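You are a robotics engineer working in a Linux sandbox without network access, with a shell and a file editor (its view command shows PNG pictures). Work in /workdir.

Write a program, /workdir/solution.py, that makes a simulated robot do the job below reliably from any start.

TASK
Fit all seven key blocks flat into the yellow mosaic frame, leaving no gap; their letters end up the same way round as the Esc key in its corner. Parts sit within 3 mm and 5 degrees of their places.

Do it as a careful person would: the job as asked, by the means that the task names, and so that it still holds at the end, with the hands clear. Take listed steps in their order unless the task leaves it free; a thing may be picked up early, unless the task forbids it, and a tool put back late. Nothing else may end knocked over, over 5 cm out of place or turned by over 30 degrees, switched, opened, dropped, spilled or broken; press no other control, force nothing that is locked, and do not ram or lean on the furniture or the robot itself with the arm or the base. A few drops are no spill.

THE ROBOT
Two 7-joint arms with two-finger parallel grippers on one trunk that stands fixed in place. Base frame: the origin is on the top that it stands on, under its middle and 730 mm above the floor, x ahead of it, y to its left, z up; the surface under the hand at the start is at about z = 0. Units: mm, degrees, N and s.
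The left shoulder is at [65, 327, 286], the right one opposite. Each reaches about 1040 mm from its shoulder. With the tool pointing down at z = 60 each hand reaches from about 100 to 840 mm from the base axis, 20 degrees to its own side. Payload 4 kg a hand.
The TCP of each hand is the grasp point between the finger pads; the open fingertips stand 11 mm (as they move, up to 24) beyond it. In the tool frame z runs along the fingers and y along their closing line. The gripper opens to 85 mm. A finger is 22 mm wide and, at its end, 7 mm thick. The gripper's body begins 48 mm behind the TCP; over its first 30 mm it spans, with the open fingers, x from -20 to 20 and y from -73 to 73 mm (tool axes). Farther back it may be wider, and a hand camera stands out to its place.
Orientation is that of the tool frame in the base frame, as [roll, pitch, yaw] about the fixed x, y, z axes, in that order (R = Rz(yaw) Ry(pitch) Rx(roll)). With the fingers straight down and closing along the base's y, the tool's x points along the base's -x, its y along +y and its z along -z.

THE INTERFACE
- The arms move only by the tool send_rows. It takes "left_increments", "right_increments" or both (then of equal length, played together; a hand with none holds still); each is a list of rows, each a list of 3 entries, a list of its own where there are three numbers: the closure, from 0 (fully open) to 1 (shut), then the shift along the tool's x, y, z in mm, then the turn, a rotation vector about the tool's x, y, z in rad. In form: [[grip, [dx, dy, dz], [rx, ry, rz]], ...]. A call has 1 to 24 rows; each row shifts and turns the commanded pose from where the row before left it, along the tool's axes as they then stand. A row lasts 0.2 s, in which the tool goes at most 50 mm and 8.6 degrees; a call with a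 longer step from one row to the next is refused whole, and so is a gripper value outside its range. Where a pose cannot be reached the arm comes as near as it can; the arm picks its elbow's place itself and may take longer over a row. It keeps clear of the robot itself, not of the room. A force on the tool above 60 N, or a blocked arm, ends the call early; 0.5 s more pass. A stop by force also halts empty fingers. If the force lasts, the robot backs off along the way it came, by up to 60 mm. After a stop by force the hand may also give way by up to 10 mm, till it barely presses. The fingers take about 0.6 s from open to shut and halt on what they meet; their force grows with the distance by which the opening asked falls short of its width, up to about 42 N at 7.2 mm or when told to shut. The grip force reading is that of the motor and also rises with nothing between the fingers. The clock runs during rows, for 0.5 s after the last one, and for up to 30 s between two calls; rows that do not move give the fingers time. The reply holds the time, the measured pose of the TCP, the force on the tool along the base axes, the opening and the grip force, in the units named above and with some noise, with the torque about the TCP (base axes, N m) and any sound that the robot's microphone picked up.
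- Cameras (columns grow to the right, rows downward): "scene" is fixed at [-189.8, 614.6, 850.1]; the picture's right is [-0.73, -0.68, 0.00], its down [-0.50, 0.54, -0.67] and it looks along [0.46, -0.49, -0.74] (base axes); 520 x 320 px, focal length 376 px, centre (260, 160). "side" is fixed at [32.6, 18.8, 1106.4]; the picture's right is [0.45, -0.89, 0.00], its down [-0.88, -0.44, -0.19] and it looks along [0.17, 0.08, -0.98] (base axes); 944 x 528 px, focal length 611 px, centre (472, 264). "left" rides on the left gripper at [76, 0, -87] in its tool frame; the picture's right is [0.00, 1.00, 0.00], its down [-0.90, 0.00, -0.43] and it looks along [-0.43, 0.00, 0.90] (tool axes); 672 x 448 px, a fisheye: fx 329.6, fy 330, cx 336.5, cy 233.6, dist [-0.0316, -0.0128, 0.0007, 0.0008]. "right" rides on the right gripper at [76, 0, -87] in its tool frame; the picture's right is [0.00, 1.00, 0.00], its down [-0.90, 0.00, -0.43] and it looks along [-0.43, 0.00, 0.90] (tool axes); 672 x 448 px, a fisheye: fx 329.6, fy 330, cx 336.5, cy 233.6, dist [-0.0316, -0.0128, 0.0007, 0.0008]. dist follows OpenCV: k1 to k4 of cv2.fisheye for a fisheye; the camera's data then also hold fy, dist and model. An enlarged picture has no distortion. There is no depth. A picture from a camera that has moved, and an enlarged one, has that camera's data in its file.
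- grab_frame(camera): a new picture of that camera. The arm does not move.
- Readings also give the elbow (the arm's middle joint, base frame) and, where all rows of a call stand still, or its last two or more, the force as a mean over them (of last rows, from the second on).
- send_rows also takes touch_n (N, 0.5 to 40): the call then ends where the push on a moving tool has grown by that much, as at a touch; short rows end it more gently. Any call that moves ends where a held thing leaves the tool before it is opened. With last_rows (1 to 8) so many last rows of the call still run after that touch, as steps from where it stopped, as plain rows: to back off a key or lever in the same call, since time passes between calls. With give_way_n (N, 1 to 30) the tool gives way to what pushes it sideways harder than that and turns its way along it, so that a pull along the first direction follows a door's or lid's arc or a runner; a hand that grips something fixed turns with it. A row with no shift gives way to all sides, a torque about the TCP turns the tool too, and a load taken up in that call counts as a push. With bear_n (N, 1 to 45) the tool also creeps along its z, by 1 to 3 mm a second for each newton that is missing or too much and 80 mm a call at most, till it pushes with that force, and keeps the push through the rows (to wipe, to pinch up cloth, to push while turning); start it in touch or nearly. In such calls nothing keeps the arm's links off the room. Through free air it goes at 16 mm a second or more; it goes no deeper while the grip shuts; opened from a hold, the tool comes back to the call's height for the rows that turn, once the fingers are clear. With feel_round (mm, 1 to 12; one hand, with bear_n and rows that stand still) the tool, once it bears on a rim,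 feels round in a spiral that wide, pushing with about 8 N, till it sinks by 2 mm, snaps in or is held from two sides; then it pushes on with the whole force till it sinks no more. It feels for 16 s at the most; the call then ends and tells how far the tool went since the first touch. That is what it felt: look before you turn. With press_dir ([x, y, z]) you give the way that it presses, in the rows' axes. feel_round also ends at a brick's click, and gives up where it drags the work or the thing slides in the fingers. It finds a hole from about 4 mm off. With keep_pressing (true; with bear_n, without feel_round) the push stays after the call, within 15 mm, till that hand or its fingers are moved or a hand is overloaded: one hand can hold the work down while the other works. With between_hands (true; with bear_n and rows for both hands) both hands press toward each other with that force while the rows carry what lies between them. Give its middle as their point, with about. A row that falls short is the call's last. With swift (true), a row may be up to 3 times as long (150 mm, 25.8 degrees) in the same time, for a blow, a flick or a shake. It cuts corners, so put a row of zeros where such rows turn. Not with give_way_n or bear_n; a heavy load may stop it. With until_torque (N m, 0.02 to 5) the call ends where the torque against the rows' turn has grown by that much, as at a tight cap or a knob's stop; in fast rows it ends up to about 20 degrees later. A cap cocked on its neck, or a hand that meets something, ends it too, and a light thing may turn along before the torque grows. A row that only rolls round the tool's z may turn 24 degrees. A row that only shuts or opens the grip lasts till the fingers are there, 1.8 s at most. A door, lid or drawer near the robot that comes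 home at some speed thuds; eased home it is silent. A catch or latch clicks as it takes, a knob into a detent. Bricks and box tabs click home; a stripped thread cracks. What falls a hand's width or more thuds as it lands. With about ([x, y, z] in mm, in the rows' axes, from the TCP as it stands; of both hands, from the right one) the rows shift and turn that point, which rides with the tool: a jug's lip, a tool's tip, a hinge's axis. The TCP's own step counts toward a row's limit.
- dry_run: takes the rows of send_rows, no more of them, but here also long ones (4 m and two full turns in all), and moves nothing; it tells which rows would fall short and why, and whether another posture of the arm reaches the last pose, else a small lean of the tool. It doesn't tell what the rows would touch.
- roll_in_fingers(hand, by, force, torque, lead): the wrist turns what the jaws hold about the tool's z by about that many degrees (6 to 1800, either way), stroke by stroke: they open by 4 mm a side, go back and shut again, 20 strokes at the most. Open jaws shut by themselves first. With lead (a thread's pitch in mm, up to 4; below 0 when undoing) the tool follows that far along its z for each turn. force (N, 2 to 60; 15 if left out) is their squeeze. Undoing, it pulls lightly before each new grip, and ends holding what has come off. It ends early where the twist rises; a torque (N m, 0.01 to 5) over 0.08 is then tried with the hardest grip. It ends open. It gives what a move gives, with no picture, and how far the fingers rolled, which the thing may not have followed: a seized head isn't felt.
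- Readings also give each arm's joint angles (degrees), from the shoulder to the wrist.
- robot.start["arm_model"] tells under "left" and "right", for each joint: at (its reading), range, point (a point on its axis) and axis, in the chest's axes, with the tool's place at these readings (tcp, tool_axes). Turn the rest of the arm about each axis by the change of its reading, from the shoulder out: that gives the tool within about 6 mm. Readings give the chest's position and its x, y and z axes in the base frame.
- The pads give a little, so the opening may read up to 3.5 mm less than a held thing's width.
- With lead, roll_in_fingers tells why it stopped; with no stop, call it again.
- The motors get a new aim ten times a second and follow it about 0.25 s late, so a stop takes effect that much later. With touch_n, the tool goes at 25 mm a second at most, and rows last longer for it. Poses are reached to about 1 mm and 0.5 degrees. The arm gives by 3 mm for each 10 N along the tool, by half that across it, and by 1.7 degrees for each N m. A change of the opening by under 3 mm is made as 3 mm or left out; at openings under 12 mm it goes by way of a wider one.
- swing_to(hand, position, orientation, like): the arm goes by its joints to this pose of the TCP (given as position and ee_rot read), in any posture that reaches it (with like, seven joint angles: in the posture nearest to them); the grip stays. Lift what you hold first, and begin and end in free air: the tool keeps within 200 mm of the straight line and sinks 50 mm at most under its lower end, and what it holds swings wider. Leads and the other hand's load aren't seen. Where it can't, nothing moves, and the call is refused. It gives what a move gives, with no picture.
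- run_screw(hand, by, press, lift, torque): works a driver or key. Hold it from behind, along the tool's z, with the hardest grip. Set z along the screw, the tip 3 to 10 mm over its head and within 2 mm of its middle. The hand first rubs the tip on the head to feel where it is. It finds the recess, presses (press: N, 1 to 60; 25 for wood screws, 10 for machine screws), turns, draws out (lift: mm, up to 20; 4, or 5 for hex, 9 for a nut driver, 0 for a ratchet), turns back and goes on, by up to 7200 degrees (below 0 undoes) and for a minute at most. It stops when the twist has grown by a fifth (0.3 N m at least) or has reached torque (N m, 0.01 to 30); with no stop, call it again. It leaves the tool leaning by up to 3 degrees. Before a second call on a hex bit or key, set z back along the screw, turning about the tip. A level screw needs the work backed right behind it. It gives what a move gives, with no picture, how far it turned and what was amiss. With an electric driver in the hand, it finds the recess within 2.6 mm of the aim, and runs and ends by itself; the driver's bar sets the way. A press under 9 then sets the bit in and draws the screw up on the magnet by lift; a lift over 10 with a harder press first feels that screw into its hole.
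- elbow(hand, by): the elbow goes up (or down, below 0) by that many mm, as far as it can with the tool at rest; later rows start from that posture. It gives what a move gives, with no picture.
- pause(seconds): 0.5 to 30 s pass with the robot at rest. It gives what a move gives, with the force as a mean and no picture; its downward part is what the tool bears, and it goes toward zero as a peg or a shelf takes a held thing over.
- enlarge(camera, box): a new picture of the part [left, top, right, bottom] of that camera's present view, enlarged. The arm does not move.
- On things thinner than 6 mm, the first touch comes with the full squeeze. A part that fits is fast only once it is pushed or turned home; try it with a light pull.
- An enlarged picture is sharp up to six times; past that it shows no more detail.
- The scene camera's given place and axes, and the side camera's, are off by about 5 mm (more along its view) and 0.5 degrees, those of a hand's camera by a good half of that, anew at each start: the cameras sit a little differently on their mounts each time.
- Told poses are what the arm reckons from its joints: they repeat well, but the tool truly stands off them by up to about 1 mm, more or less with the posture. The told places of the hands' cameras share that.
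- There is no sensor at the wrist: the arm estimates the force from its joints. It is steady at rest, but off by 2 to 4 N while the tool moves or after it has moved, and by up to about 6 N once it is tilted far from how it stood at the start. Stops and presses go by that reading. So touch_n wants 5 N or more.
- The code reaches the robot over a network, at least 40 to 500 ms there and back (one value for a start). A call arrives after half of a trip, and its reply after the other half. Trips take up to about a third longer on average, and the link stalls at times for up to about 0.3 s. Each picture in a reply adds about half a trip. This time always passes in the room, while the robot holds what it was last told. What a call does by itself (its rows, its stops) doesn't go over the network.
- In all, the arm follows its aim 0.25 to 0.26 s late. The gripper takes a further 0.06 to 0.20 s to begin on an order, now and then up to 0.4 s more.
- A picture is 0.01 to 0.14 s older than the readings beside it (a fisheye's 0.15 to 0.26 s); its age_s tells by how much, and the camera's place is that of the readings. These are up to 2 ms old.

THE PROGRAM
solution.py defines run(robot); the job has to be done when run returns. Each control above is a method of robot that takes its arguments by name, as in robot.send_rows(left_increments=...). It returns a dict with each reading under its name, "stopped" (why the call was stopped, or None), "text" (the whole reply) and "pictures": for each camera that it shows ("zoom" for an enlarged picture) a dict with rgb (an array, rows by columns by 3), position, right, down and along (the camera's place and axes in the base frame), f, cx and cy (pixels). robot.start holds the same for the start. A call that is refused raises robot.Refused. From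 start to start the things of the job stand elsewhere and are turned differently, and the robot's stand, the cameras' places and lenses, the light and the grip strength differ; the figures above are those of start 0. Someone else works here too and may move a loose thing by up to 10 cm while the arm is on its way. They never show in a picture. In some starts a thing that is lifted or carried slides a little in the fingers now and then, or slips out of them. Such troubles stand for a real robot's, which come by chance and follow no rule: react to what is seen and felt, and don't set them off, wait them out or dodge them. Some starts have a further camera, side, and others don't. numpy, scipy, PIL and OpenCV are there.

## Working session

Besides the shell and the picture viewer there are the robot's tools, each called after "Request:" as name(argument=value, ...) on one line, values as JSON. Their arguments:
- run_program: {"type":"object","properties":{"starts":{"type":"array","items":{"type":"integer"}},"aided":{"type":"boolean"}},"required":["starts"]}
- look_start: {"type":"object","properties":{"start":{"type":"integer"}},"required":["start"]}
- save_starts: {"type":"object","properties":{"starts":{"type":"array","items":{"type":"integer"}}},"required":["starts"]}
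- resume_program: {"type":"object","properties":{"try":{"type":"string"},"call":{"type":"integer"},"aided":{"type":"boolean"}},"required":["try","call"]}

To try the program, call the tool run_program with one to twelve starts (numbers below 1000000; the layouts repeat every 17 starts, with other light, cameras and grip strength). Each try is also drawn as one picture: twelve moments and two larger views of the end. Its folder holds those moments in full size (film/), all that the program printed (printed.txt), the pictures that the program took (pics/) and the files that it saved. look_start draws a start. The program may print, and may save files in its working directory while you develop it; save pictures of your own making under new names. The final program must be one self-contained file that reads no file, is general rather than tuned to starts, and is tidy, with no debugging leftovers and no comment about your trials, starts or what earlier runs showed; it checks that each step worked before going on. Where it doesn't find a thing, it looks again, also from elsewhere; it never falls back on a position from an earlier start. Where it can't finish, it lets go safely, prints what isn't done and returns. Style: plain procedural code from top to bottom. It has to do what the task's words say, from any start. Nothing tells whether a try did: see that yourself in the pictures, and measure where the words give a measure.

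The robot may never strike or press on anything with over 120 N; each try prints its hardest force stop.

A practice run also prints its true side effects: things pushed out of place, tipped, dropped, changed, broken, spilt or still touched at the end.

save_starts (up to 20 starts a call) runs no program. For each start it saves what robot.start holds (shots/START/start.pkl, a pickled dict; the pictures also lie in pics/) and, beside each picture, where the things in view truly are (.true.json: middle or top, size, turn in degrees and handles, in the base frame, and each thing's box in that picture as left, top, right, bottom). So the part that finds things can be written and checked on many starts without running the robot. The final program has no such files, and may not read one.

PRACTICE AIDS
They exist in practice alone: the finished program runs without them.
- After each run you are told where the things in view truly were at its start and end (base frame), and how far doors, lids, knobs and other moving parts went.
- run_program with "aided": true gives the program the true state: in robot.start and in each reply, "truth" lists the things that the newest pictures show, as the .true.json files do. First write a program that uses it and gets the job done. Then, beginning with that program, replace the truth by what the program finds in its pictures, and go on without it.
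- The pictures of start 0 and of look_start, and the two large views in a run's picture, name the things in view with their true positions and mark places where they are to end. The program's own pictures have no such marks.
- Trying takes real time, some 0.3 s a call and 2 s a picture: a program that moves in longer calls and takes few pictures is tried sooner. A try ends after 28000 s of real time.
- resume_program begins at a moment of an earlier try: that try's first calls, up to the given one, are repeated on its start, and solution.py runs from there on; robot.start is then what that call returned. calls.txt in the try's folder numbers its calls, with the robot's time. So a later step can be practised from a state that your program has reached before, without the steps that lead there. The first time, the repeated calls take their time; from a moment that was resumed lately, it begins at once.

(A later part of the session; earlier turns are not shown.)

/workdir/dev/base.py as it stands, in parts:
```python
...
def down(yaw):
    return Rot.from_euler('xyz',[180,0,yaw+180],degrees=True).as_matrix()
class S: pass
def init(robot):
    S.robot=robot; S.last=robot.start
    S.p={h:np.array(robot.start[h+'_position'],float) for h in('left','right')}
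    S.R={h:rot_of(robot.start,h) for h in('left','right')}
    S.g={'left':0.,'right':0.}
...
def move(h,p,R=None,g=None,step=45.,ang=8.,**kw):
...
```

```bash
cd /workdir; ls -R runs/002_start0; head -c 6000 runs/002_start0/printed.txt; cat runs/002_start0/calls.txt | head -30
```

```text
runs/002_start0:
calls.txt
film
film.png
pics
printed.txt
solution.py
views.pkl

runs/002_start0/film:
00_0s.png
01_0s.png
02_6s.png
03_6s.png
04_6s.png
05_6s.png
06_11s.png
07_11s.png
08_11s.png
09_11s.png
10_16s.png
11_16s.png

runs/002_start0/pics:
000_left.json
000_left.png
000_right.json
000_right.png
000_scene.json
000_scene.png
000_side.json
000_side.png
001_zoom.json
001_zoom.png
003_right.json
003_right.png
004_zoom.json
004_zoom.png
006_right.json
006_right.png
007_zoom.json
007_zoom.png
010_right.json
010_right.png
011_zoom.json
011_zoom.png
013_right.json
013_right.png
014_zoom.json
014_zoom.png
016_left.json
016_left.png
017_zoom.json
017_zoom.png
020_left.json
020_left.png
021_zoom.json
021_zoom.png
023_left.json
023_left.png
024_zoom.json
024_zoom.png
026_left.json
026_left.png
027_zoom.json
027_zoom.png
[{'name': 'mosaic frame', 'centre': [260.0, 69.0, 14.0], 'size': [159.0, 159.0, 29.0], 'yaw': 35.0, 'tilt': 0, 'foot_top_z': [0.0, 29.0]}, {'name': 'blue key block', 'centre': [353.0, -317.0, 26.0], 'size': [76.0, 38.0, 33.0], 'yaw': -138.0, 'tilt': 0, 'foot_top_z': [9.0, 42.0]}, {'name': 'red key block', 'centre': [268.0, -189.0, 26.0], 'size': [57.0, 57.0, 33.0], 'yaw': 160.0, 'tilt': 0, 'foot_top_z': [9.0, 42.0]}, {'name': 'cream key block', 'centre': [308.0, 319.0, 26.0], 'size': [57.0, 57.0, 33.0], 'yaw': -111.0, 'tilt': 0, 'foot_top_z': [9.0, 42.0]}, {'name': 'green key block', 'centre': [394.0, -199.0, 26.0], 'size': [38.0, 76.0, 33.0], 'yaw': -16.0, 'tilt': 0,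 'foot_top_z': [9.0, 42.0]}, {'name': 'black key block', 'centre': [392.0, 321.0, 26.0], 'size': [38.0, 76.0, 33.0], 'yaw': 161.0, 'tilt': 0, 'foot_top_z': [9.0, 42.0]}, {'name': 'orange key block', 'centre': [261.0, 516.0, 26.0], 'size': [57.0, 38.0, 33.0], 'yaw': -126.0, 'tilt': 0, 'foot_top_z': [9.0, 42.0]}, {'name': 'grey key block', 'centre': [427.0, 478.0, 26.0], 'size': [57.0, 57.0, 33.0], 'yaw': -129.0, 'tilt': 0, 'foot_top_z': [9.0, 42.0]}, {'name': 'right block board', 'centre': [320.0, -228.0, 5.0], 'size': [250.0, 240.0, 9.0], 'yaw': -106.0, 'tilt': 0, 'foot_top_z': [0.0, 9.0]}, {'name': 'left block board', 'centre': [313.0, 433.0, 5.0], 'size': [250.0, 240.0, 9.0], 'yaw': -85.0, 'tilt': 0, 'foot_top_z': [0.0, 9.0]}]
4.22 times; it has an f, cx and cy of its own dict_keys(['stopped', 'text', '4.22 times; it has an f, cx and cy of its own', 'truth', 'pictures']) {'position': array([  32.6,   18.8, 1106.4]), 'right': array([ 0.4479, -0.8941,  0.    ]), 'down': array([-0.8783, -0.44  , -0.1868]), 'along': array([ 0.167 ,  0.0837, -0.9824]), 'f': 2581.2, 'cx': 332.6, 'cy': 291.5, 'age_s': 0.106, 'rgb': (528, 944, 3)}
right -> [300.  69. 130.] got [300.0, 69.4, 129.9] [-179.9, 0.0, -180.0] None 2.2 [-1.0, 0.3, 0.3] 85.3 [41.3, 35.6, -27.0, 96.8, 19.6, 52.4, 103.8]
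clock: 2.2
left_position: [371.3, 270.6, 321.5]
left_ee_rot: [-179.8, 0.0, -180.0]
left_wrist_force: [0.0, 0.0, 0.1]
left_wrist_torque: [-0.04, -0.01, -0.01]
left_gripper_width: 85.3
left_grasp_force: 0.1
left_joint angles: [120.7, -35.0, 71.6, 103.9, 32.9, 88.7, 126.4]
left_elbow: [188.9, 528.0, 634.1]
right_position: [300.0, 69.4, 129.9]
right_ee_rot: [-179.9, 0.0, -180.0]
right_wrist_force: [-1.0, 0.3, 0.3]
right_wrist_torque: [0.25, -0.13, -0.09]
right_gripper_width: 85.3
right_grasp_force: 0.0
right_joint angles: [41.3, 35.6, -27.0, 96.8, 19.6, 52.4, 103.8]
right_elbow: [245.9, -173.9, 630.0]
right joints allow a turn about the tool's z of: [350.0, -110.0]
chest position: [-0.0, 0.2, 285.8]
chest axes: [[1.0, 0.0, 0.0], [0.0, 1.0, 0.0], [0.0, 0.0, 1.0]] []
1.07 times; it has an f, cx and cy of its own {'position': array([223.1,  68.8, 216. ]), 'right': array([ 0.0024,  1.    , -0.0011]), 'down': array([ 0.9022, -0.0016,  0.4312]), 'along': array([ 0.4312, -0.0019, -0.9022]), 'f': 353.0, 'cx': 337.2, 'cy': 469.4, 'age_s': 0.191, 'rgb': (672, 672, 3)}
right -> [ 308. -189.  130.] got [307.9, -189.3, 129.6] [179.9, 0.0, -180.0] None 4.6 [-1.6, 1.3, 0.4] 85.3 [3.6, 16.8, -31.0, 129.5, 14.2, 36.8, 135.0]
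clock: 4.6
left_position: [371.3, 270.4, 321.4]
left_ee_rot: [-179.8, 0.0, -180.0]
left_wrist_force: [0.0, -0.1, 0.2]
left_wrist_torque: [-0.03, 0.01, -0.01]
left_gripper_width: 85.3
left_grasp_force: 0.1
left_joint angles: [120.7, -35.0, 71.6, 103.9, 32.9, 88.7, 126.4]
left_elbow: [188.9, 528.0, 634.1]
right_position: [307.9, -189.3, 129.6]
right_ee_rot: [179.9, 0.0, -180.0]
right_wrist_force: [-1.6, 1.3, 0.4]
right_wrist_torque: [0.01, -0.25, -0.03]
right_gripper_width: 85.3
right_grasp_force: 0.1
right_joint angles: [3.6, 16.8, -31.0, 129.5, 14.2, 36.8, 135.0]
right_elbow: [177.9, -329.3, 690.0]
right joints allow a turn about the tool's z of: [360.0, -120.0]
chest position: [-0.0, 0.2, 285.8]
chest axes: [[1.0, -0.0001, 0.0], [0.0001, 1.0, 0.0], [0.0, 0.0, 1.0]] []
1.82 times; it has an f, cx and cy of its own {'position': array([ 231.1, -189.6,  215.8]), 'right': array([ 2.8e-03,  1.0e+00, -9.0e-04]), 'down': array([ 0.9021, -0.0021,  0.4314]), 'along': array([ 0.4314, -0.002 , -0.9021]), 'f': 599.3, 'cx': 340.4, 'cy': 591.4, 'age_s': 0.185, 'rgb': (672, 672, 3)}
right -> [ 434. -199.  130.] got [434.1, -199.3, 129.9] [179.9, -0.3, -180.0] None 6.2 [-1.7, 0.7, -1.2] 85.3 [-0.1, 28.1, -26.4, 110.1, 16.7, 45.8, 144.6]
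clock: 6.2
left_position: [371.3, 270.6, 321.5]
left_ee_rot: [-179.8, 0.1, -180.0]
left_wrist_force: [0.0, 0.0, 0.3]
left_wrist_torque: [-0.06, -0.03, -0.02]
left_gripper_width: 85.3
left_grasp_force: 0.1
left_joint angles: [120.7, -35.0, 71.5, 103.9, 32.9, 88.6, 126.4]
left_elbow: [188.9, 528.0, 634.1]
right_position: [434.1, -199.3, 129.9]
right_ee_rot: [179.9, -0.3, -180.0]
right_wrist_force: [-1.7, 0.7, -1.2]
right_wrist_torque: [0.01, -0.31, -0.15]
right_gripper_width: 85.3
right_grasp_force: 0.0
right_joint angles: [-0.1, 28.1, -26.4, 110.1, 16.7, 45.8, 144.6]
right_elbow: [256.2, -336.2, 657.9]
right joints allow a turn about the tool's z of: [360.0, -80.0]
chest position: [-0.0, 0.2, 285.8]
chest axes: [[1.0, 0.0, 0.0], [0.0, 1.0, 0.0], [0.0, 0.0, 1.0]] []
1.82 times; it has an f, cx and cy of its own {'position': array([ 357.3, -199.8,  216.3]), 'right': array([ 0.0019,  1.    , -0.001 ]), 'down': array([ 0.9027, -0.0013,  0.4303]), 'along': array([ 0.4303, -0.0017, -0.9027]), 'f': 599.3, 'cx': 340.4, 'cy': 591.4, 'age_s': 0.179, 'rgb': (672, 672, 3)}
right -> [ 393. -317.  130.] got [392.6, -316.5, 130.1] [179.9, 0.1, -180.0] None 8.0 [0.4, 0.7, 0.6] 85.3 [-20.1, 21.5, -28.2, 121.6, 15.4, 40.2, 161.7]
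clock: 8.0
left_position: [371.3, 270.5, 321.5]
left_ee_rot: [-179.8, 0.0, -180.0]
left_wrist_force: [-0.1, -0.1, 0.4]
left_wrist_torque: [-0.08, -0.03, -0.03]
left_gripper_width: 85.3
left_grasp_force: 0.0
left_joint angles: [120.7, -35.0, 71.6, 103.9, 32.9, 88.7, 126.4]
left_elbow: [188.9, 528.0, 634.1]
right_position: [392.6, -316.1 0.1 s enlarge
2 2.2 s send_rows
3 2.3 s grab_frame
4 2.5 s enlarge
5 4.6 s send_rows
6 4.7 s grab_frame
7 4.9 s enlarge
8 6.2 s send_rows
9 6.3 s grab_frame
10 6.5 s enlarge
11 8.0 s send_rows
12 8.1 s grab_frame
13 8.3 s enlarge
14 10.0 s send_rows
15 10.1 s grab_frame
16 10.3 s enlarge
17 11.4 s send_rows
18 11.5 s grab_frame
19 11.7 s enlarge
20 13.2 s send_rows
21 13.3 s grab_frame
22 13.5 s enlarge
23 15.2 s send_rows
24 15.3 s grab_frame
25 15.5 s enlarge
```

View /workdir/runs/002_start0/film.png

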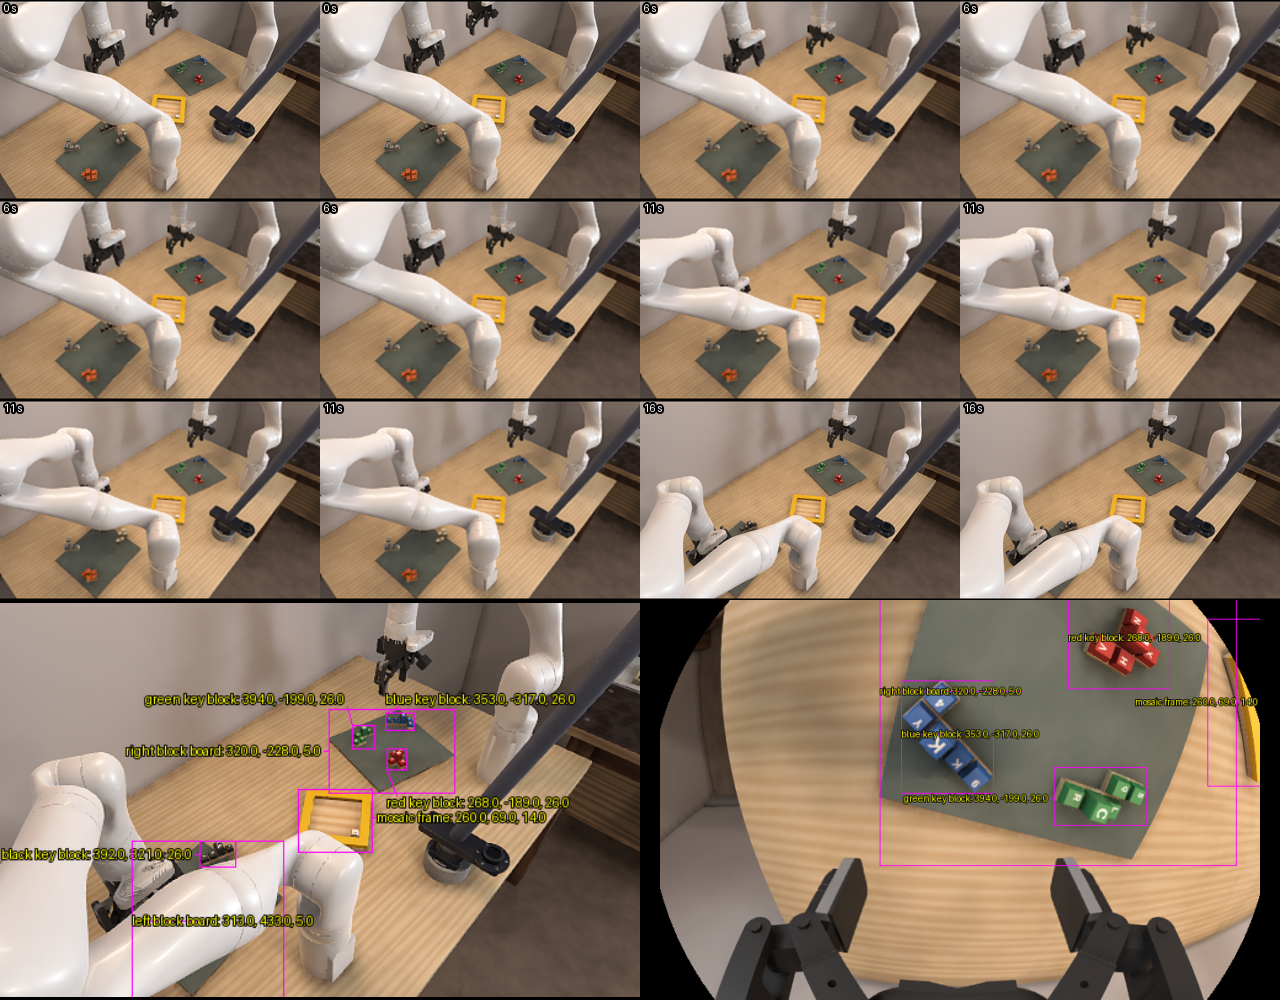

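```bash
cd /workdir; python3 -c "
import pickle,numpy as np,cv2
o=pickle.load(open('runs/002_start0/views.pkl','rb'))
z=[p['rgb'] for n,p in o[1::2]]
for k in range(2):
    m=np.vstack([np.hstack(z[k*4:k*4+2]),np.hstack(z[k*4+2:k*4+4])]);cv2.imwrite(f'dev/z{k}.png',m[:,:,::-1])
"
```

```text
(no output)
```

View /workdir/dev/z0.png

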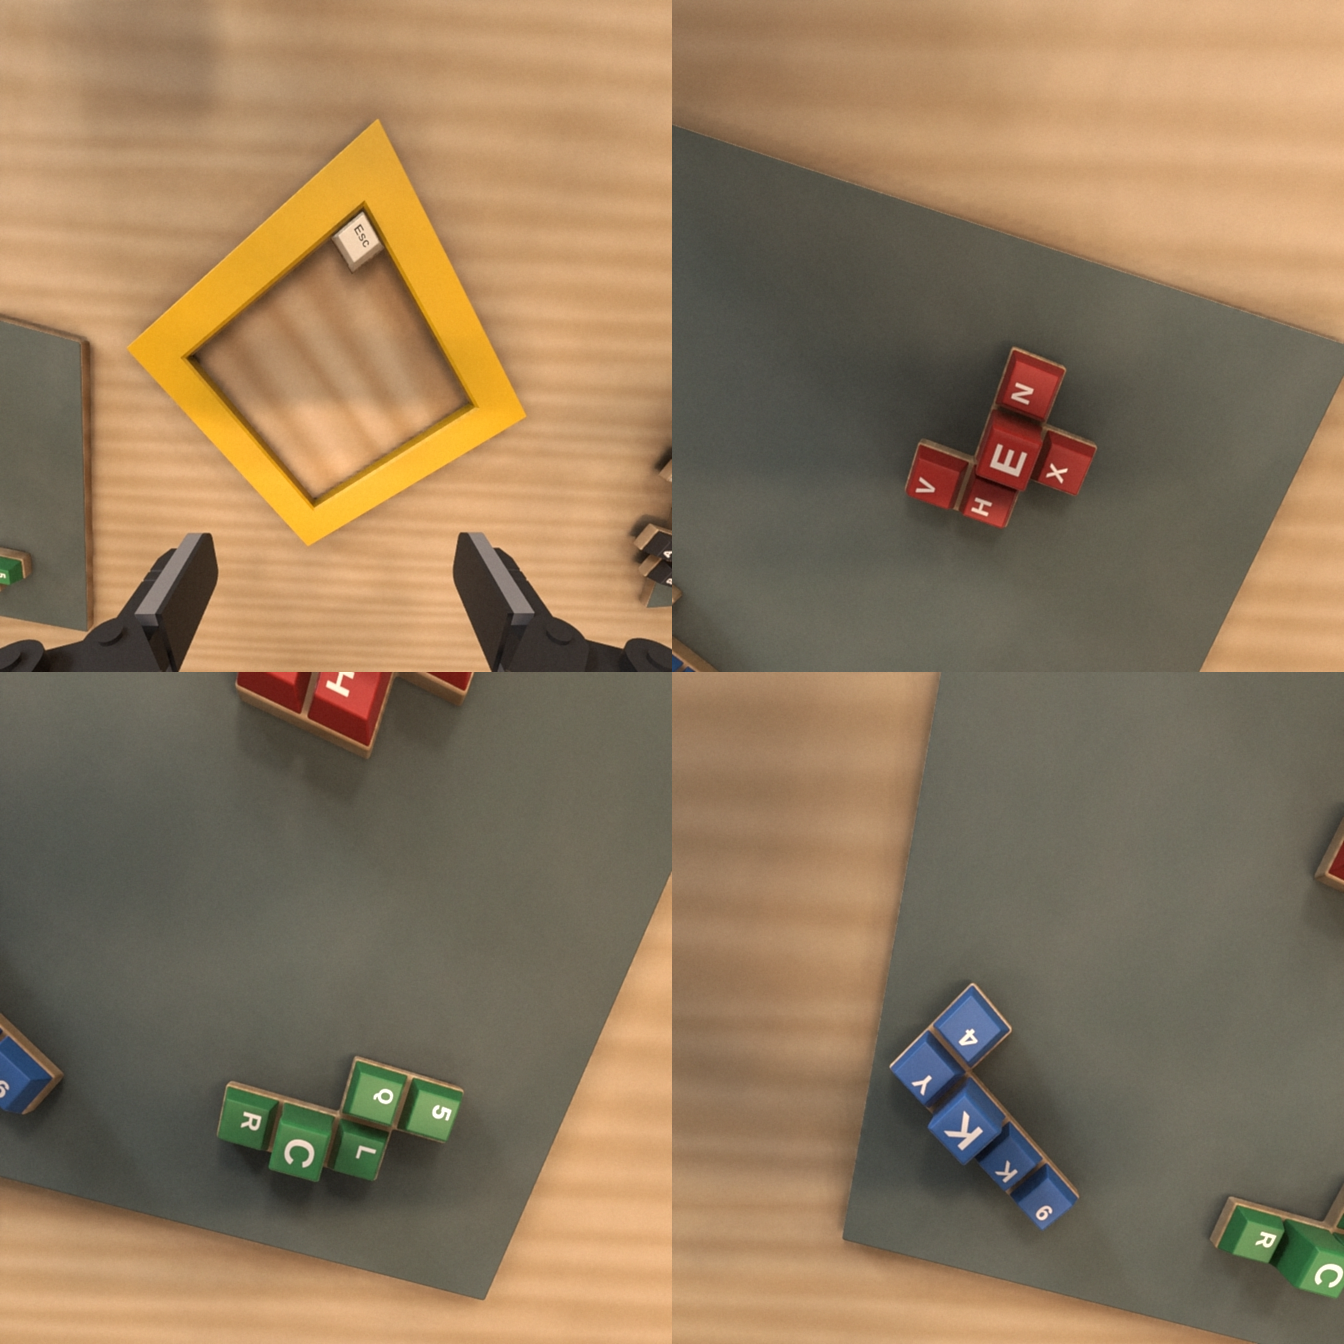

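View /workdir/dev/z1.png

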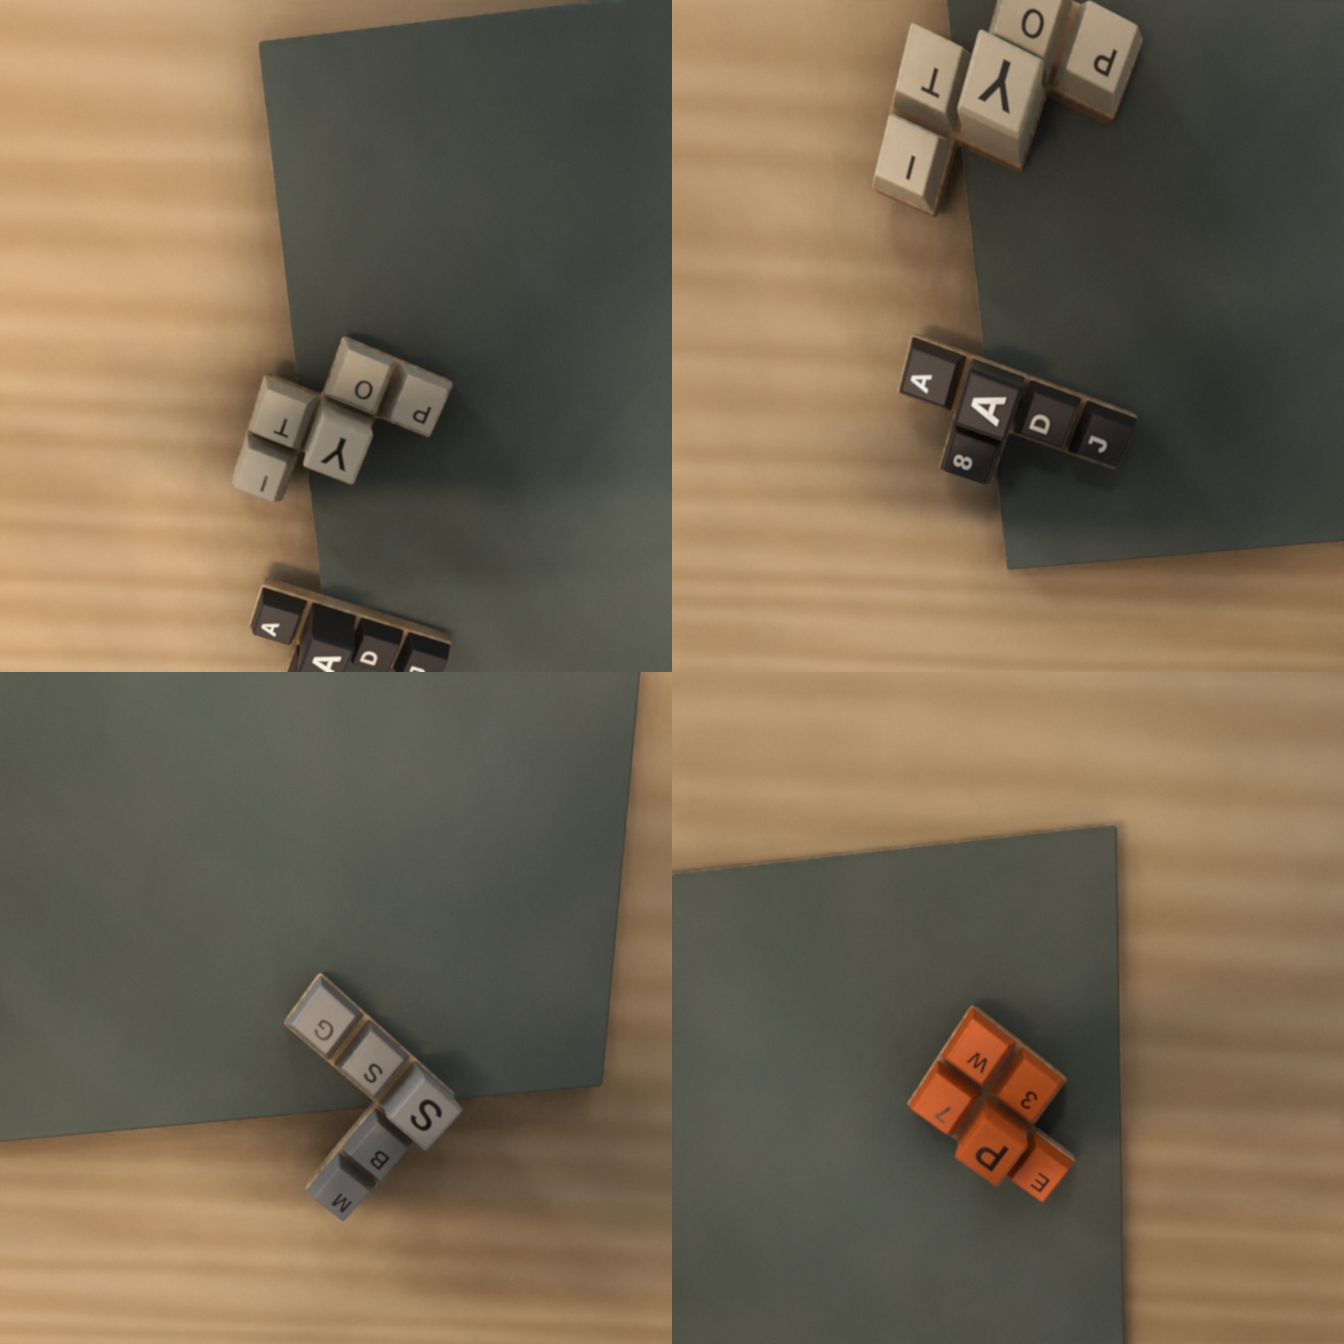

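View /workdir/runs/002_start0/pics/001_zoom.png

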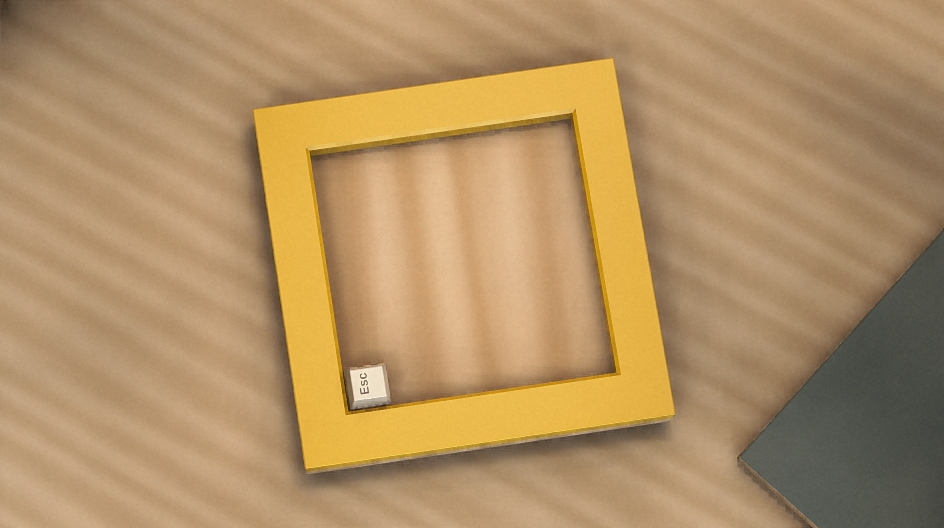

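```bash
cd /workdir; cat > dev/cam.py <<'E'
import numpy as np, cv2, pickle, json
def project(c,P):
    P=np.asarray(P,float); d=P-np.asarray(c['position'])
    x=d@np.asarray(c['right']);y=d@np.asarray(c['down']);z=d@np.asarray(c['along'])
    if c.get('model')=='fisheye':
        r=np.hypot(x,y)+1e-12;t=np.arctan2(r,z);k=c['dist'];t2=t*t
        s=t*(1+t2*(k[0]+t2*(k[1]+t2*(k[2]+t2*k[3]))))/r
        return np.stack([c['f']*x*s+c['cx'],c['fy']*y*s+c['cy']],-1)
    return np.stack([c['f']*x/z+c['cx'],c['f']*y/z+c['cy']],-1)
def rect(c,centre,yaw,z,half,res):
    g=(np.arange(int(2*half/res))+.5)*res-half
    X,Y=np.meshgrid(g,-g);a=np.radians(yaw)
    P=np.stack([centre[0]+X*np.cos(a)-Y*np.sin(a),centre[1]+X*np.sin(a)+Y*np.cos(a),X*0+z],-1)
    uv=(project(c,P)-.5).astype(np.float32)
    return cv2.remap(c['rgb'],uv[...,0],uv[...,1],cv2.INTER_CUBIC)
def truth(i):
    T={}
    import glob
    for f in glob.glob(f'/workdir/shots/{i}/pics/*.true.json'):
        for t in json.load(open(f))['things']: T[t['name'].split()[0] if 'key' in t['name'] else t['name']]=t
    return T
NAMES='blue red green cream black orange grey'.split()
E
cat > dev/r1.py <<'E'
import sys;sys.path.insert(0,'dev')
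from cam import *
o=pickle.load(open('runs/002_start0/views.pkl','rb'));T=truth(0)
ims=[]
for n,p in o[1::2]:
    t=T[n.split()[0] if 'key' in n else n]
    ims.append(rect(p,t['centre'],t['yaw'],28,90 if 'frame' in n else 45,.4 if 'frame' in n else .2))
cv2.imwrite('dev/r1.png',np.vstack([np.hstack(ims[:4]),np.hstack(ims[4:])])[:,:,::-1])
rows=[]
for i in range(17):
    d=pickle.load(open(f'shots/{i}/start.pkl','rb'));T=truth(i);r=[]
    for n in ['mosaic frame']+NAMES:
        t=T[n];best=None
        for c in('left','right','side'):
            p=d['pictures'][c];uv=project(p,t['centre']);
            dist=np.linalg.norm(p['position']-t['centre'])/p['f']
            H,W=p['rgb'].shape[:2]
            if 20<uv[0]<W-20 and 20<uv[1]<(H-20 if c=='side' else 290):
                if c!='side': dist*=1+((uv[0]-336)/250)**2
                if best is None or dist<best[0]:best=(dist,p)
        r.append(rect(best[1],t['centre'],t['yaw'],28,100 if 'frame' in n else 50,2 if 'frame' in n else 1) if best else np.zeros((100,100,3),np.uint8))
    rows.append(np.vstack(r))
cv2.imwrite('dev/r2.png',np.hstack(rows)[:,:,::-1])
E
python3 dev/r1.py
```

```text
(no output)
```

View /workdir/dev/r1.png

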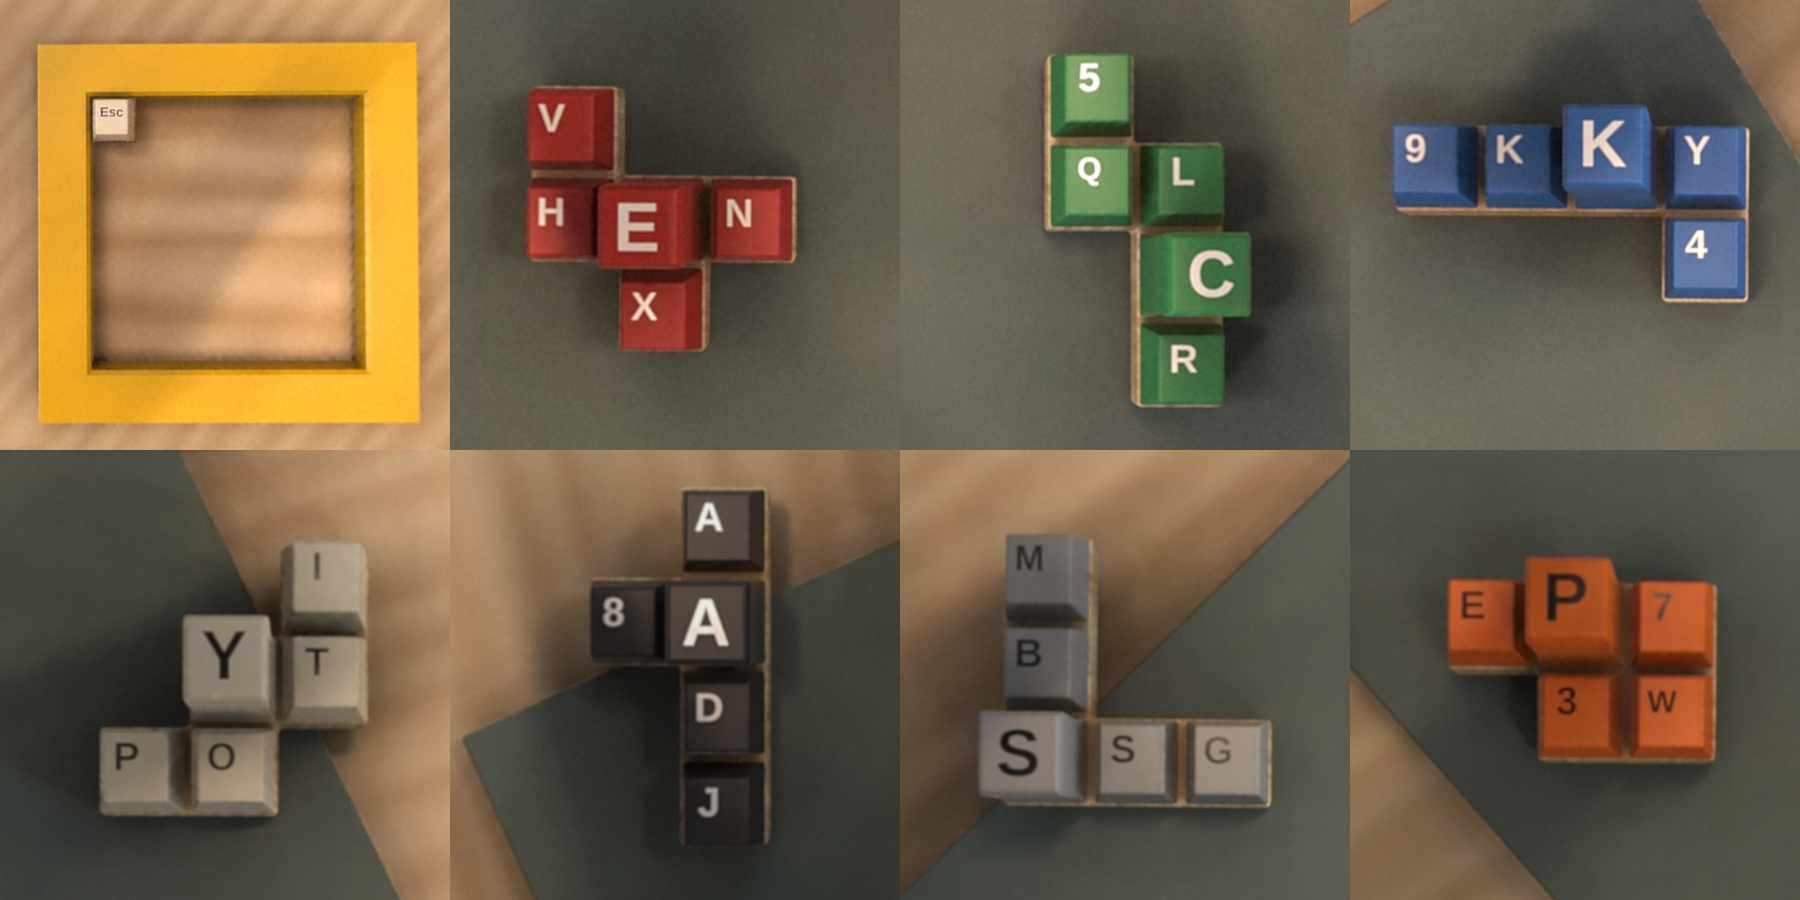

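View /workdir/dev/r2.png

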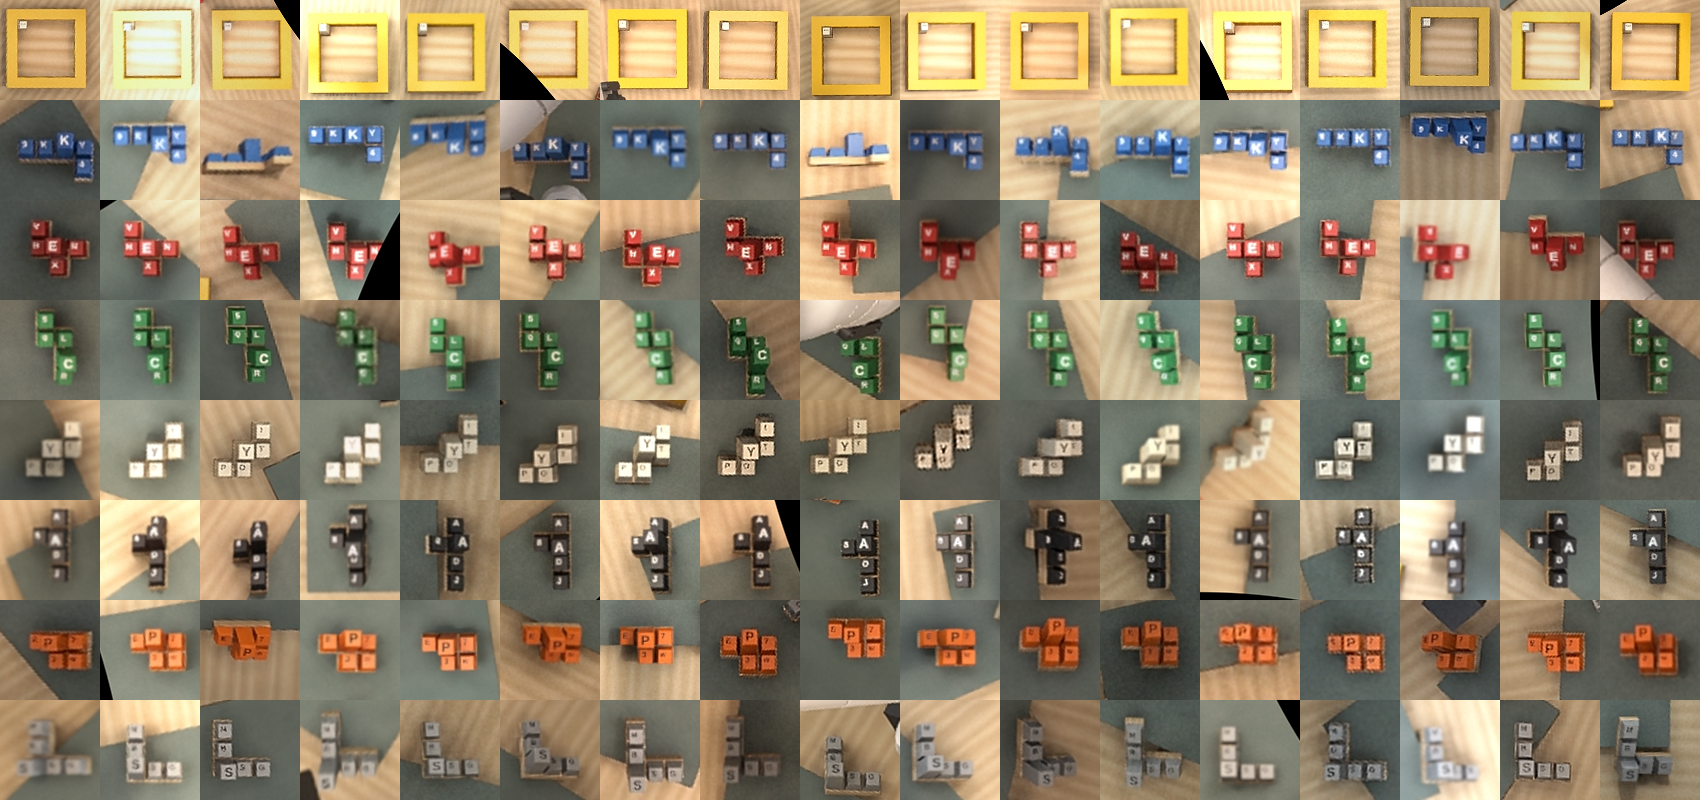

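```bash
cd /workdir; cat > dev/tile.py <<'E'
P={'red':[(1,1),(0,0),(0,1),(2,1),(1,2)],'green':[(1,2),(0,0),(0,1),(1,1),(1,3)],'blue':[(2,0),(0,0),(1,0),(3,0),(3,1)],
'cream':[(1,1),(2,0),(2,1),(0,2),(1,2)],'black':[(1,1),(1,0),(0,1),(1,2),(1,3)],'grey':[(0,2),(0,0),(0,1),(1,2),(2,2)],'orange':[(1,0),(0,0),(2,0),(1,1),(2,1)]}
def go(free,left,sol):
    if not left:
        g=[['..']*6 for _ in range(6)]
        for n,(dx,dy) in sol.items():
            for k,(x,y) in enumerate(P[n]): g[y+dy][x+dx]=(n[0]+n[-1]).upper() if k==0 else n[0]+n[-1]
        print(sol);print('\n'.join(' '.join(r) for r in g));return
    c=min(free,key=lambda c:(c[1],c[0]))
    for n in left:
        a=min(P[n],key=lambda c:(c[1],c[0]));d=(c[0]-a[0],c[1]-a[1])
        s={(x+d[0],y+d[1]) for x,y in P[n]}
        if s<=free: go(free-s,left-{n},{**sol,n:d})
go({(x,y) for x in range(6) for y in range(6)}-{(0,0)},set(P),{})
E
python3 dev/tile.py
cat dev/base.py > solution.py; cat >> solution.py <<'E'
def look(h,target,dist,az,el,half,out,name):
    # camera looks at target from azimuth az (direction of view), elevation el
    a=np.radians(az)
    R=down(az)@Rot.from_rotvec([0,np.radians(-(90-el-25.5)),0]).as_matrix()
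    along=np.array([np.cos(a)*np.cos(np.radians(el)),np.sin(a)*np.cos(np.radians(el)),-np.sin(np.radians(el))])
    cam=np.array(target)-along*dist
    p=cam-R@np.array([76,0,-87.])
    move(h,p,R)
    S.robot.pause(seconds=0.5)
    w=half/dist*330
    r=S.robot.enlarge(camera=h,box=[int(336-w),int(233-w),int(336+w),int(233+w)]); out.append((name,r['pictures']['zoom']))
def run(robot):
    init(robot)
    T={t['name']:t for t in robot.start['truth']}
    out=[]
    r=robot.enlarge(camera='side',box=[0,0,944,528])
    for n,h in [('blue key block','right'),('green key block','right'),('mosaic frame','right')]:
        c=np.array(T[n]['centre'])
        move(h,[c[0],c[1],170],down(0))
        if n.startswith('mos'):
            a=np.radians(T[n]['yaw']);c=c+np.array([-47*np.cos(a)-47*np.sin(a),-47*np.sin(a)+47*np.cos(a),8])
        for az,el in [(0,90),(0,60),(0,35),(60,60),(60,35),(120,40),(-50,40)]:
            look(h,c,190,az,el,45 if not n.startswith('mos') else 35,out,n)
        move(h,S.p[h]+[0,0,100],down(0))
    pickle.dump(out,open('views.pkl','wb'))
E
```

```text
{'red': (1, 0), 'blue': (2, 0), 'green': (0, 1), 'cream': (2, 1), 'black': (4, 2), 'grey': (0, 3), 'orange': (2, 4)}
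.. rd be be BE be
gn rd RD rd cm be
gn gn rd CM cm bk
gy GN cm cm bk BK
gy gn oe OE oe bk
GY gy gy oe oe bk
```

Request:
run_program(starts=[8], aided=true)

```text
start 8: the program ran to its end; ended at 99 s after 70 calls; force stops 0; side effects: none; picture: runs/003_start8/film.png
truly, at the start (base frame, mm): mosaic frame middle [240.0, 200.0, 14.0], turned 62.0 degrees; blue key block middle [393.0, 85.0, 18.0], turned -2.0 degrees; red key block middle [250.0, 29.0, 25.0], turned -86.0 degrees; cream key block middle [285.0, 358.0, 26.0], turned 174.0 degrees; green key block middle [314.0, -188.0, 26.0], turned 40.0 degrees; black key block middle [298.0, 447.0, 26.0], turned 6.0 degrees; orange key block middle [257.0, 530.0, 26.0], turned -98.0 degrees; grey key block middle [321.0, 626.0, 20.0], turned 29.0 degrees; left block board middle [285.0, 475.0, 5.0], turned -89.0 degrees; right block board middle [336.0, -92.0, 5.0], turned -83.0 degrees
truly, at the end (base frame, mm): mosaic frame middle [240.0, 200.0, 14.0], turned 62.0 degrees; blue key block middle [393.0, 85.0, 18.0], turned -2.0 degrees; red key block middle [250.0, 29.0, 25.0], turned -86.0 degrees; cream key block middle [285.0, 358.0, 26.0], turned 174.0 degrees; green key block middle [314.0, -188.0, 26.0], turned 40.0 degrees; black key block middle [298.0, 447.0, 26.0], turned 6.0 degrees; orange key block middle [257.0, 530.0, 26.0], turned -98.0 degrees; grey key block middle [321.0, 626.0, 20.0], turned 29.0 degrees; left block board middle [285.0, 475.0, 5.0], turned -89.0 degrees; right block board middle [336.0, -92.0, 5.0], turned -83.0 degrees
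 109.8] got [301.7, -187.6, 110.5] [179.7, 4.3, -180.0] None 41.6 [0.9, -1.1, -0.4] 85.2 [86.7, 27.2, 72.6, 137.6, 136.4, -37.5, 19.0]
right -> [ 267.3 -188.    96.7] got [292.0, -188.1, 106.5] [179.9, 11.7, -179.9] None 44.2 [1.1, -1.4, -0.1] 85.2 [95.6, 24.1, 73.6, 144.8, 131.3, -24.4, 18.7]
right -> [ 307.8 -198.7  109.8] got [334.0, -198.4, 106.1] [164.6, -4.7, -119.9] None 48.3 [-1.1, -1.8, 0.5] 85.2 [49.7, 32.9, 45.7, 118.5, 146.6, -58.8, 76.6]
right -> [ 290.7 -228.4   96.7] got [313.7, -228.2, 98.9] [164.0, 19.9, -126.7] None 51.2 [0.9, 1.1, -0.7] 85.2 [16.7, 23.8, 30.3, 139.2, 122.6, -44.3, 118.9]
right -> [ 334.2 -222.9  100.5] got [356.5, -222.7, 89.8] [161.6, 32.2, -68.7] None 55.0 [-2.8, -1.5, -0.3] 85.2 [12.1, 41.7, 18.6, 107.2, 147.8, -70.3, 143.6]
right -> [ 288.1 -157.1  100.5] got [312.3, -156.9, 104.1] [-166.1, 13.0, 134.5] None 61.5 [0.8, 0.5, -0.4] 85.2 [95.9, 58.9, 86.0, 119.2, 135.9, -68.5, -35.7]
right -> [ 288.1 -157.1  200.5] got [343.6, -157.3, 199.7] [179.7, -17.8, -179.8] None 65.2 [-0.9, -1.7, -0.2] 85.2 [69.2, 35.6, 69.4, 104.6, 147.2, -83.7, 11.9]
right -> [240. 200. 170.] got [288.6, 199.6, 184.1] [179.8, -17.8, -179.9] None 68.6 [-0.6, -0.5, -0.2] 85.2 [80.4, 56.8, 57.7, 58.0, 124.5, -99.5, -34.7]
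right -> [207.6 180.6 100.8] got [235.5, 179.7, 127.5] [180.0, -43.4, -179.7] None 70.8 [-2.0, -1.7, -0.7] 85.2 [68.8, 63.7, 40.6, 59.1, 119.1, -106.5, -31.0]
right -> [164.  180.6 105.8] got [195.8, 179.8, 145.7] [179.8, -13.2, -179.7] None 73.8 [-0.5, -1.9, 0.7] 85.2 [95.6, 49.7, 54.1, 80.0, 130.9, -81.4, -35.7]
right -> [129.8 180.6  92.7] got [160.0, 180.0, 144.0] [179.7, 11.9, -179.8] None 77.6 [0.8, -1.8, 0.9] 85.2 [112.6, 42.4, 45.9, 89.0, 159.0, -56.9, -64.6]
right -> [170.2 169.8 105.8] got [201.9, 169.0, 144.2] [164.7, -4.5, -119.9] None 81.5 [-0.4, -1.4, 0.7] 85.2 [74.4, 39.4, 16.2, 84.5, 151.4, -64.6, 12.3]
right -> [153.1 140.2  92.7] got [181.7, 139.2, 136.8] [163.5, 19.6, -126.8] None 84.5 [0.7, -1.6, -0.2] 85.2 [74.9, 24.5, 8.6, 119.1, 131.6, -19.9, 32.0]
right -> [196.6 145.7  96.5] got [225.0, 145.7, 126.3] [161.7, 32.1, -68.8] None 88.2 [-0.1, -1.6, -0.9] 85.2 [40.3, 41.1, -14.2, 97.6, 143.4, -49.9, 91.3]
right -> [150.5 211.4  96.5] got [185.8, 202.1, 139.4] [-171.5, 8.7, 154.4] None 95.1 [0.6, 0.5, 1.1] 85.2 [102.7, 55.5, 52.2, 66.3, 147.9, -83.5, -82.6]
right -> [150.5 211.4 196.5] got [216.6, 201.9, 235.1] [173.3, -16.4, -157.1] None 98.6 [-0.3, 0.0, -0.8] 85.2 [80.3, 44.3, 34.3, 61.4, 143.0, -92.1, -27.3]
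```

```bash
cd /workdir; cut -c1-220 runs/003_start8/printed.txt | head -14; python3 -c "
import pickle,numpy as np,cv2
o=pickle.load(open('runs/003_start8/views.pkl','rb'))
z=[cv2.resize(p['rgb'],(448,448),interpolation=cv2.INTER_AREA) for n,p in o]
z+=[z[0]*0]*3
m=np.vstack([np.hstack(z[k*7:k*7+7]) for k in range(3)]);cv2.imwrite(f'dev/z0.png',cv2.resize(m[:,:,::-1],None,fx=.6,fy=.6,interpolation=cv2.INTER_AREA))
"
```

```text
right -> [393.  85. 170.] got [393.2, 85.4, 170.3] [179.9, -0.2, 179.9] None 1.8 [0.3, -0.5, 1.2] 85.2 [52.7, 36.8, 2.9, 80.1, -2.1, 63.1, 130.4]
right -> [424.1  85.   96.8] got [423.8, 85.6, 97.2] [179.8, -25.6, -179.7] None 3.3 [-0.9, -1.3, -0.3] 85.2 [37.9, 59.1, -4.8, 54.8, -12.4, 86.0, 142.3]
right -> [380.6  85.  101.8] got [381.1, 85.4, 102.5] [-179.9, 4.5, 179.8] None 6.4 [0.3, -1.0, -0.7] 85.2 [58.3, 39.5, 6.3, 89.9, -0.4, 48.2, 126.6]
right -> [346.3  85.   88.7] got [346.8, 84.7, 88.9] [-180.0, 29.1, 179.8] None 9.4 [0.9, 0.4, 0.1] 85.2 [92.1, 40.5, 30.3, 108.2, 18.6, 26.2, 93.8]
right -> [386.8  74.3 101.8] got [387.0, 75.2, 102.0] [179.7, 4.7, -120.1] None 13.3 [0.1, -0.5, 0.6] 85.2 [35.1, 40.9, -24.7, 92.4, 21.0, 46.5, 172.1]
right -> [369.7  44.6  88.7] got [368.6, 45.4, 88.8] [179.8, 29.5, -119.9] None 16.5 [1.4, -1.0, -0.3] 85.2 [45.0, 30.7, -1.1, 126.4, 49.1, -8.8, 143.8]
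right -> [413.2  50.1  92.5] got [412.9, 50.1, 92.1] [179.8, 24.6, -60.0] None 21.7 [0.7, -2.4, -0.6] 85.2 [46.3, 42.8, 21.9, 95.0, 130.7, -56.6, 123.0]
right -> [367.1 115.9  92.5] got [367.6, 115.4, 92.8] [-180.0, 24.7, 130.2] None 30.0 [2.4, 0.1, 0.5] 85.2 [98.6, 70.5, 76.1, 74.4, 137.3, -78.2, -82.0]
right -> [367.1 115.9 192.5] got [367.7, 116.1, 193.1] [179.7, -0.1, 180.0] None 33.5 [0.3, -1.0, 0.4] 85.2 [85.6, 46.9, 60.7, 77.4, 139.2, -78.5, -25.2]
right -> [ 314. -188.  170.] got [315.6, -187.3, 170.2] [179.9, 0.1, -179.9] None 36.4 [0.8, -0.9, 0.1] 85.2 [89.4, 20.0, 76.7, 126.9, 154.6, -51.0, 3.2]
right -> [ 345.1 -188.   104.8] got [345.3, -188.3, 105.8] [179.7, -25.6, -180.0] None 38.7 [-1.8, -0.8, 0.0] 85.2 [53.4, 45.9, 55.4, 106.9, 143.1, -77.5, 20.1]
right -> [ 301.6 -188.   109.8] got [301.7, -187.6, 110.5] [179.7, 4.3, -180.0] None 41.6 [0.9, -1.1, -0.4] 85.2 [86.7, 27.2, 72.6, 137.6, 136.4, -37.5, 19.0]
right -> [ 267.3 -188.    96.7] got [292.0, -188.1, 106.5] [179.9, 11.7, -179.9] None 44.2 [1.1, -1.4, -0.1] 85.2 [95.6, 24.1, 73.6, 144.8, 131.3, -24.4, 18.7]
right -> [ 307.8 -198.7  109.8] got [334.0, -198.4, 106.1] [164.6, -4.7, -119.9] None 48.3 [-1.1, -1.8, 0.5] 85.2 [49.7, 32.9, 45.7, 118.5, 146.6, -58.8, 76.6]
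```

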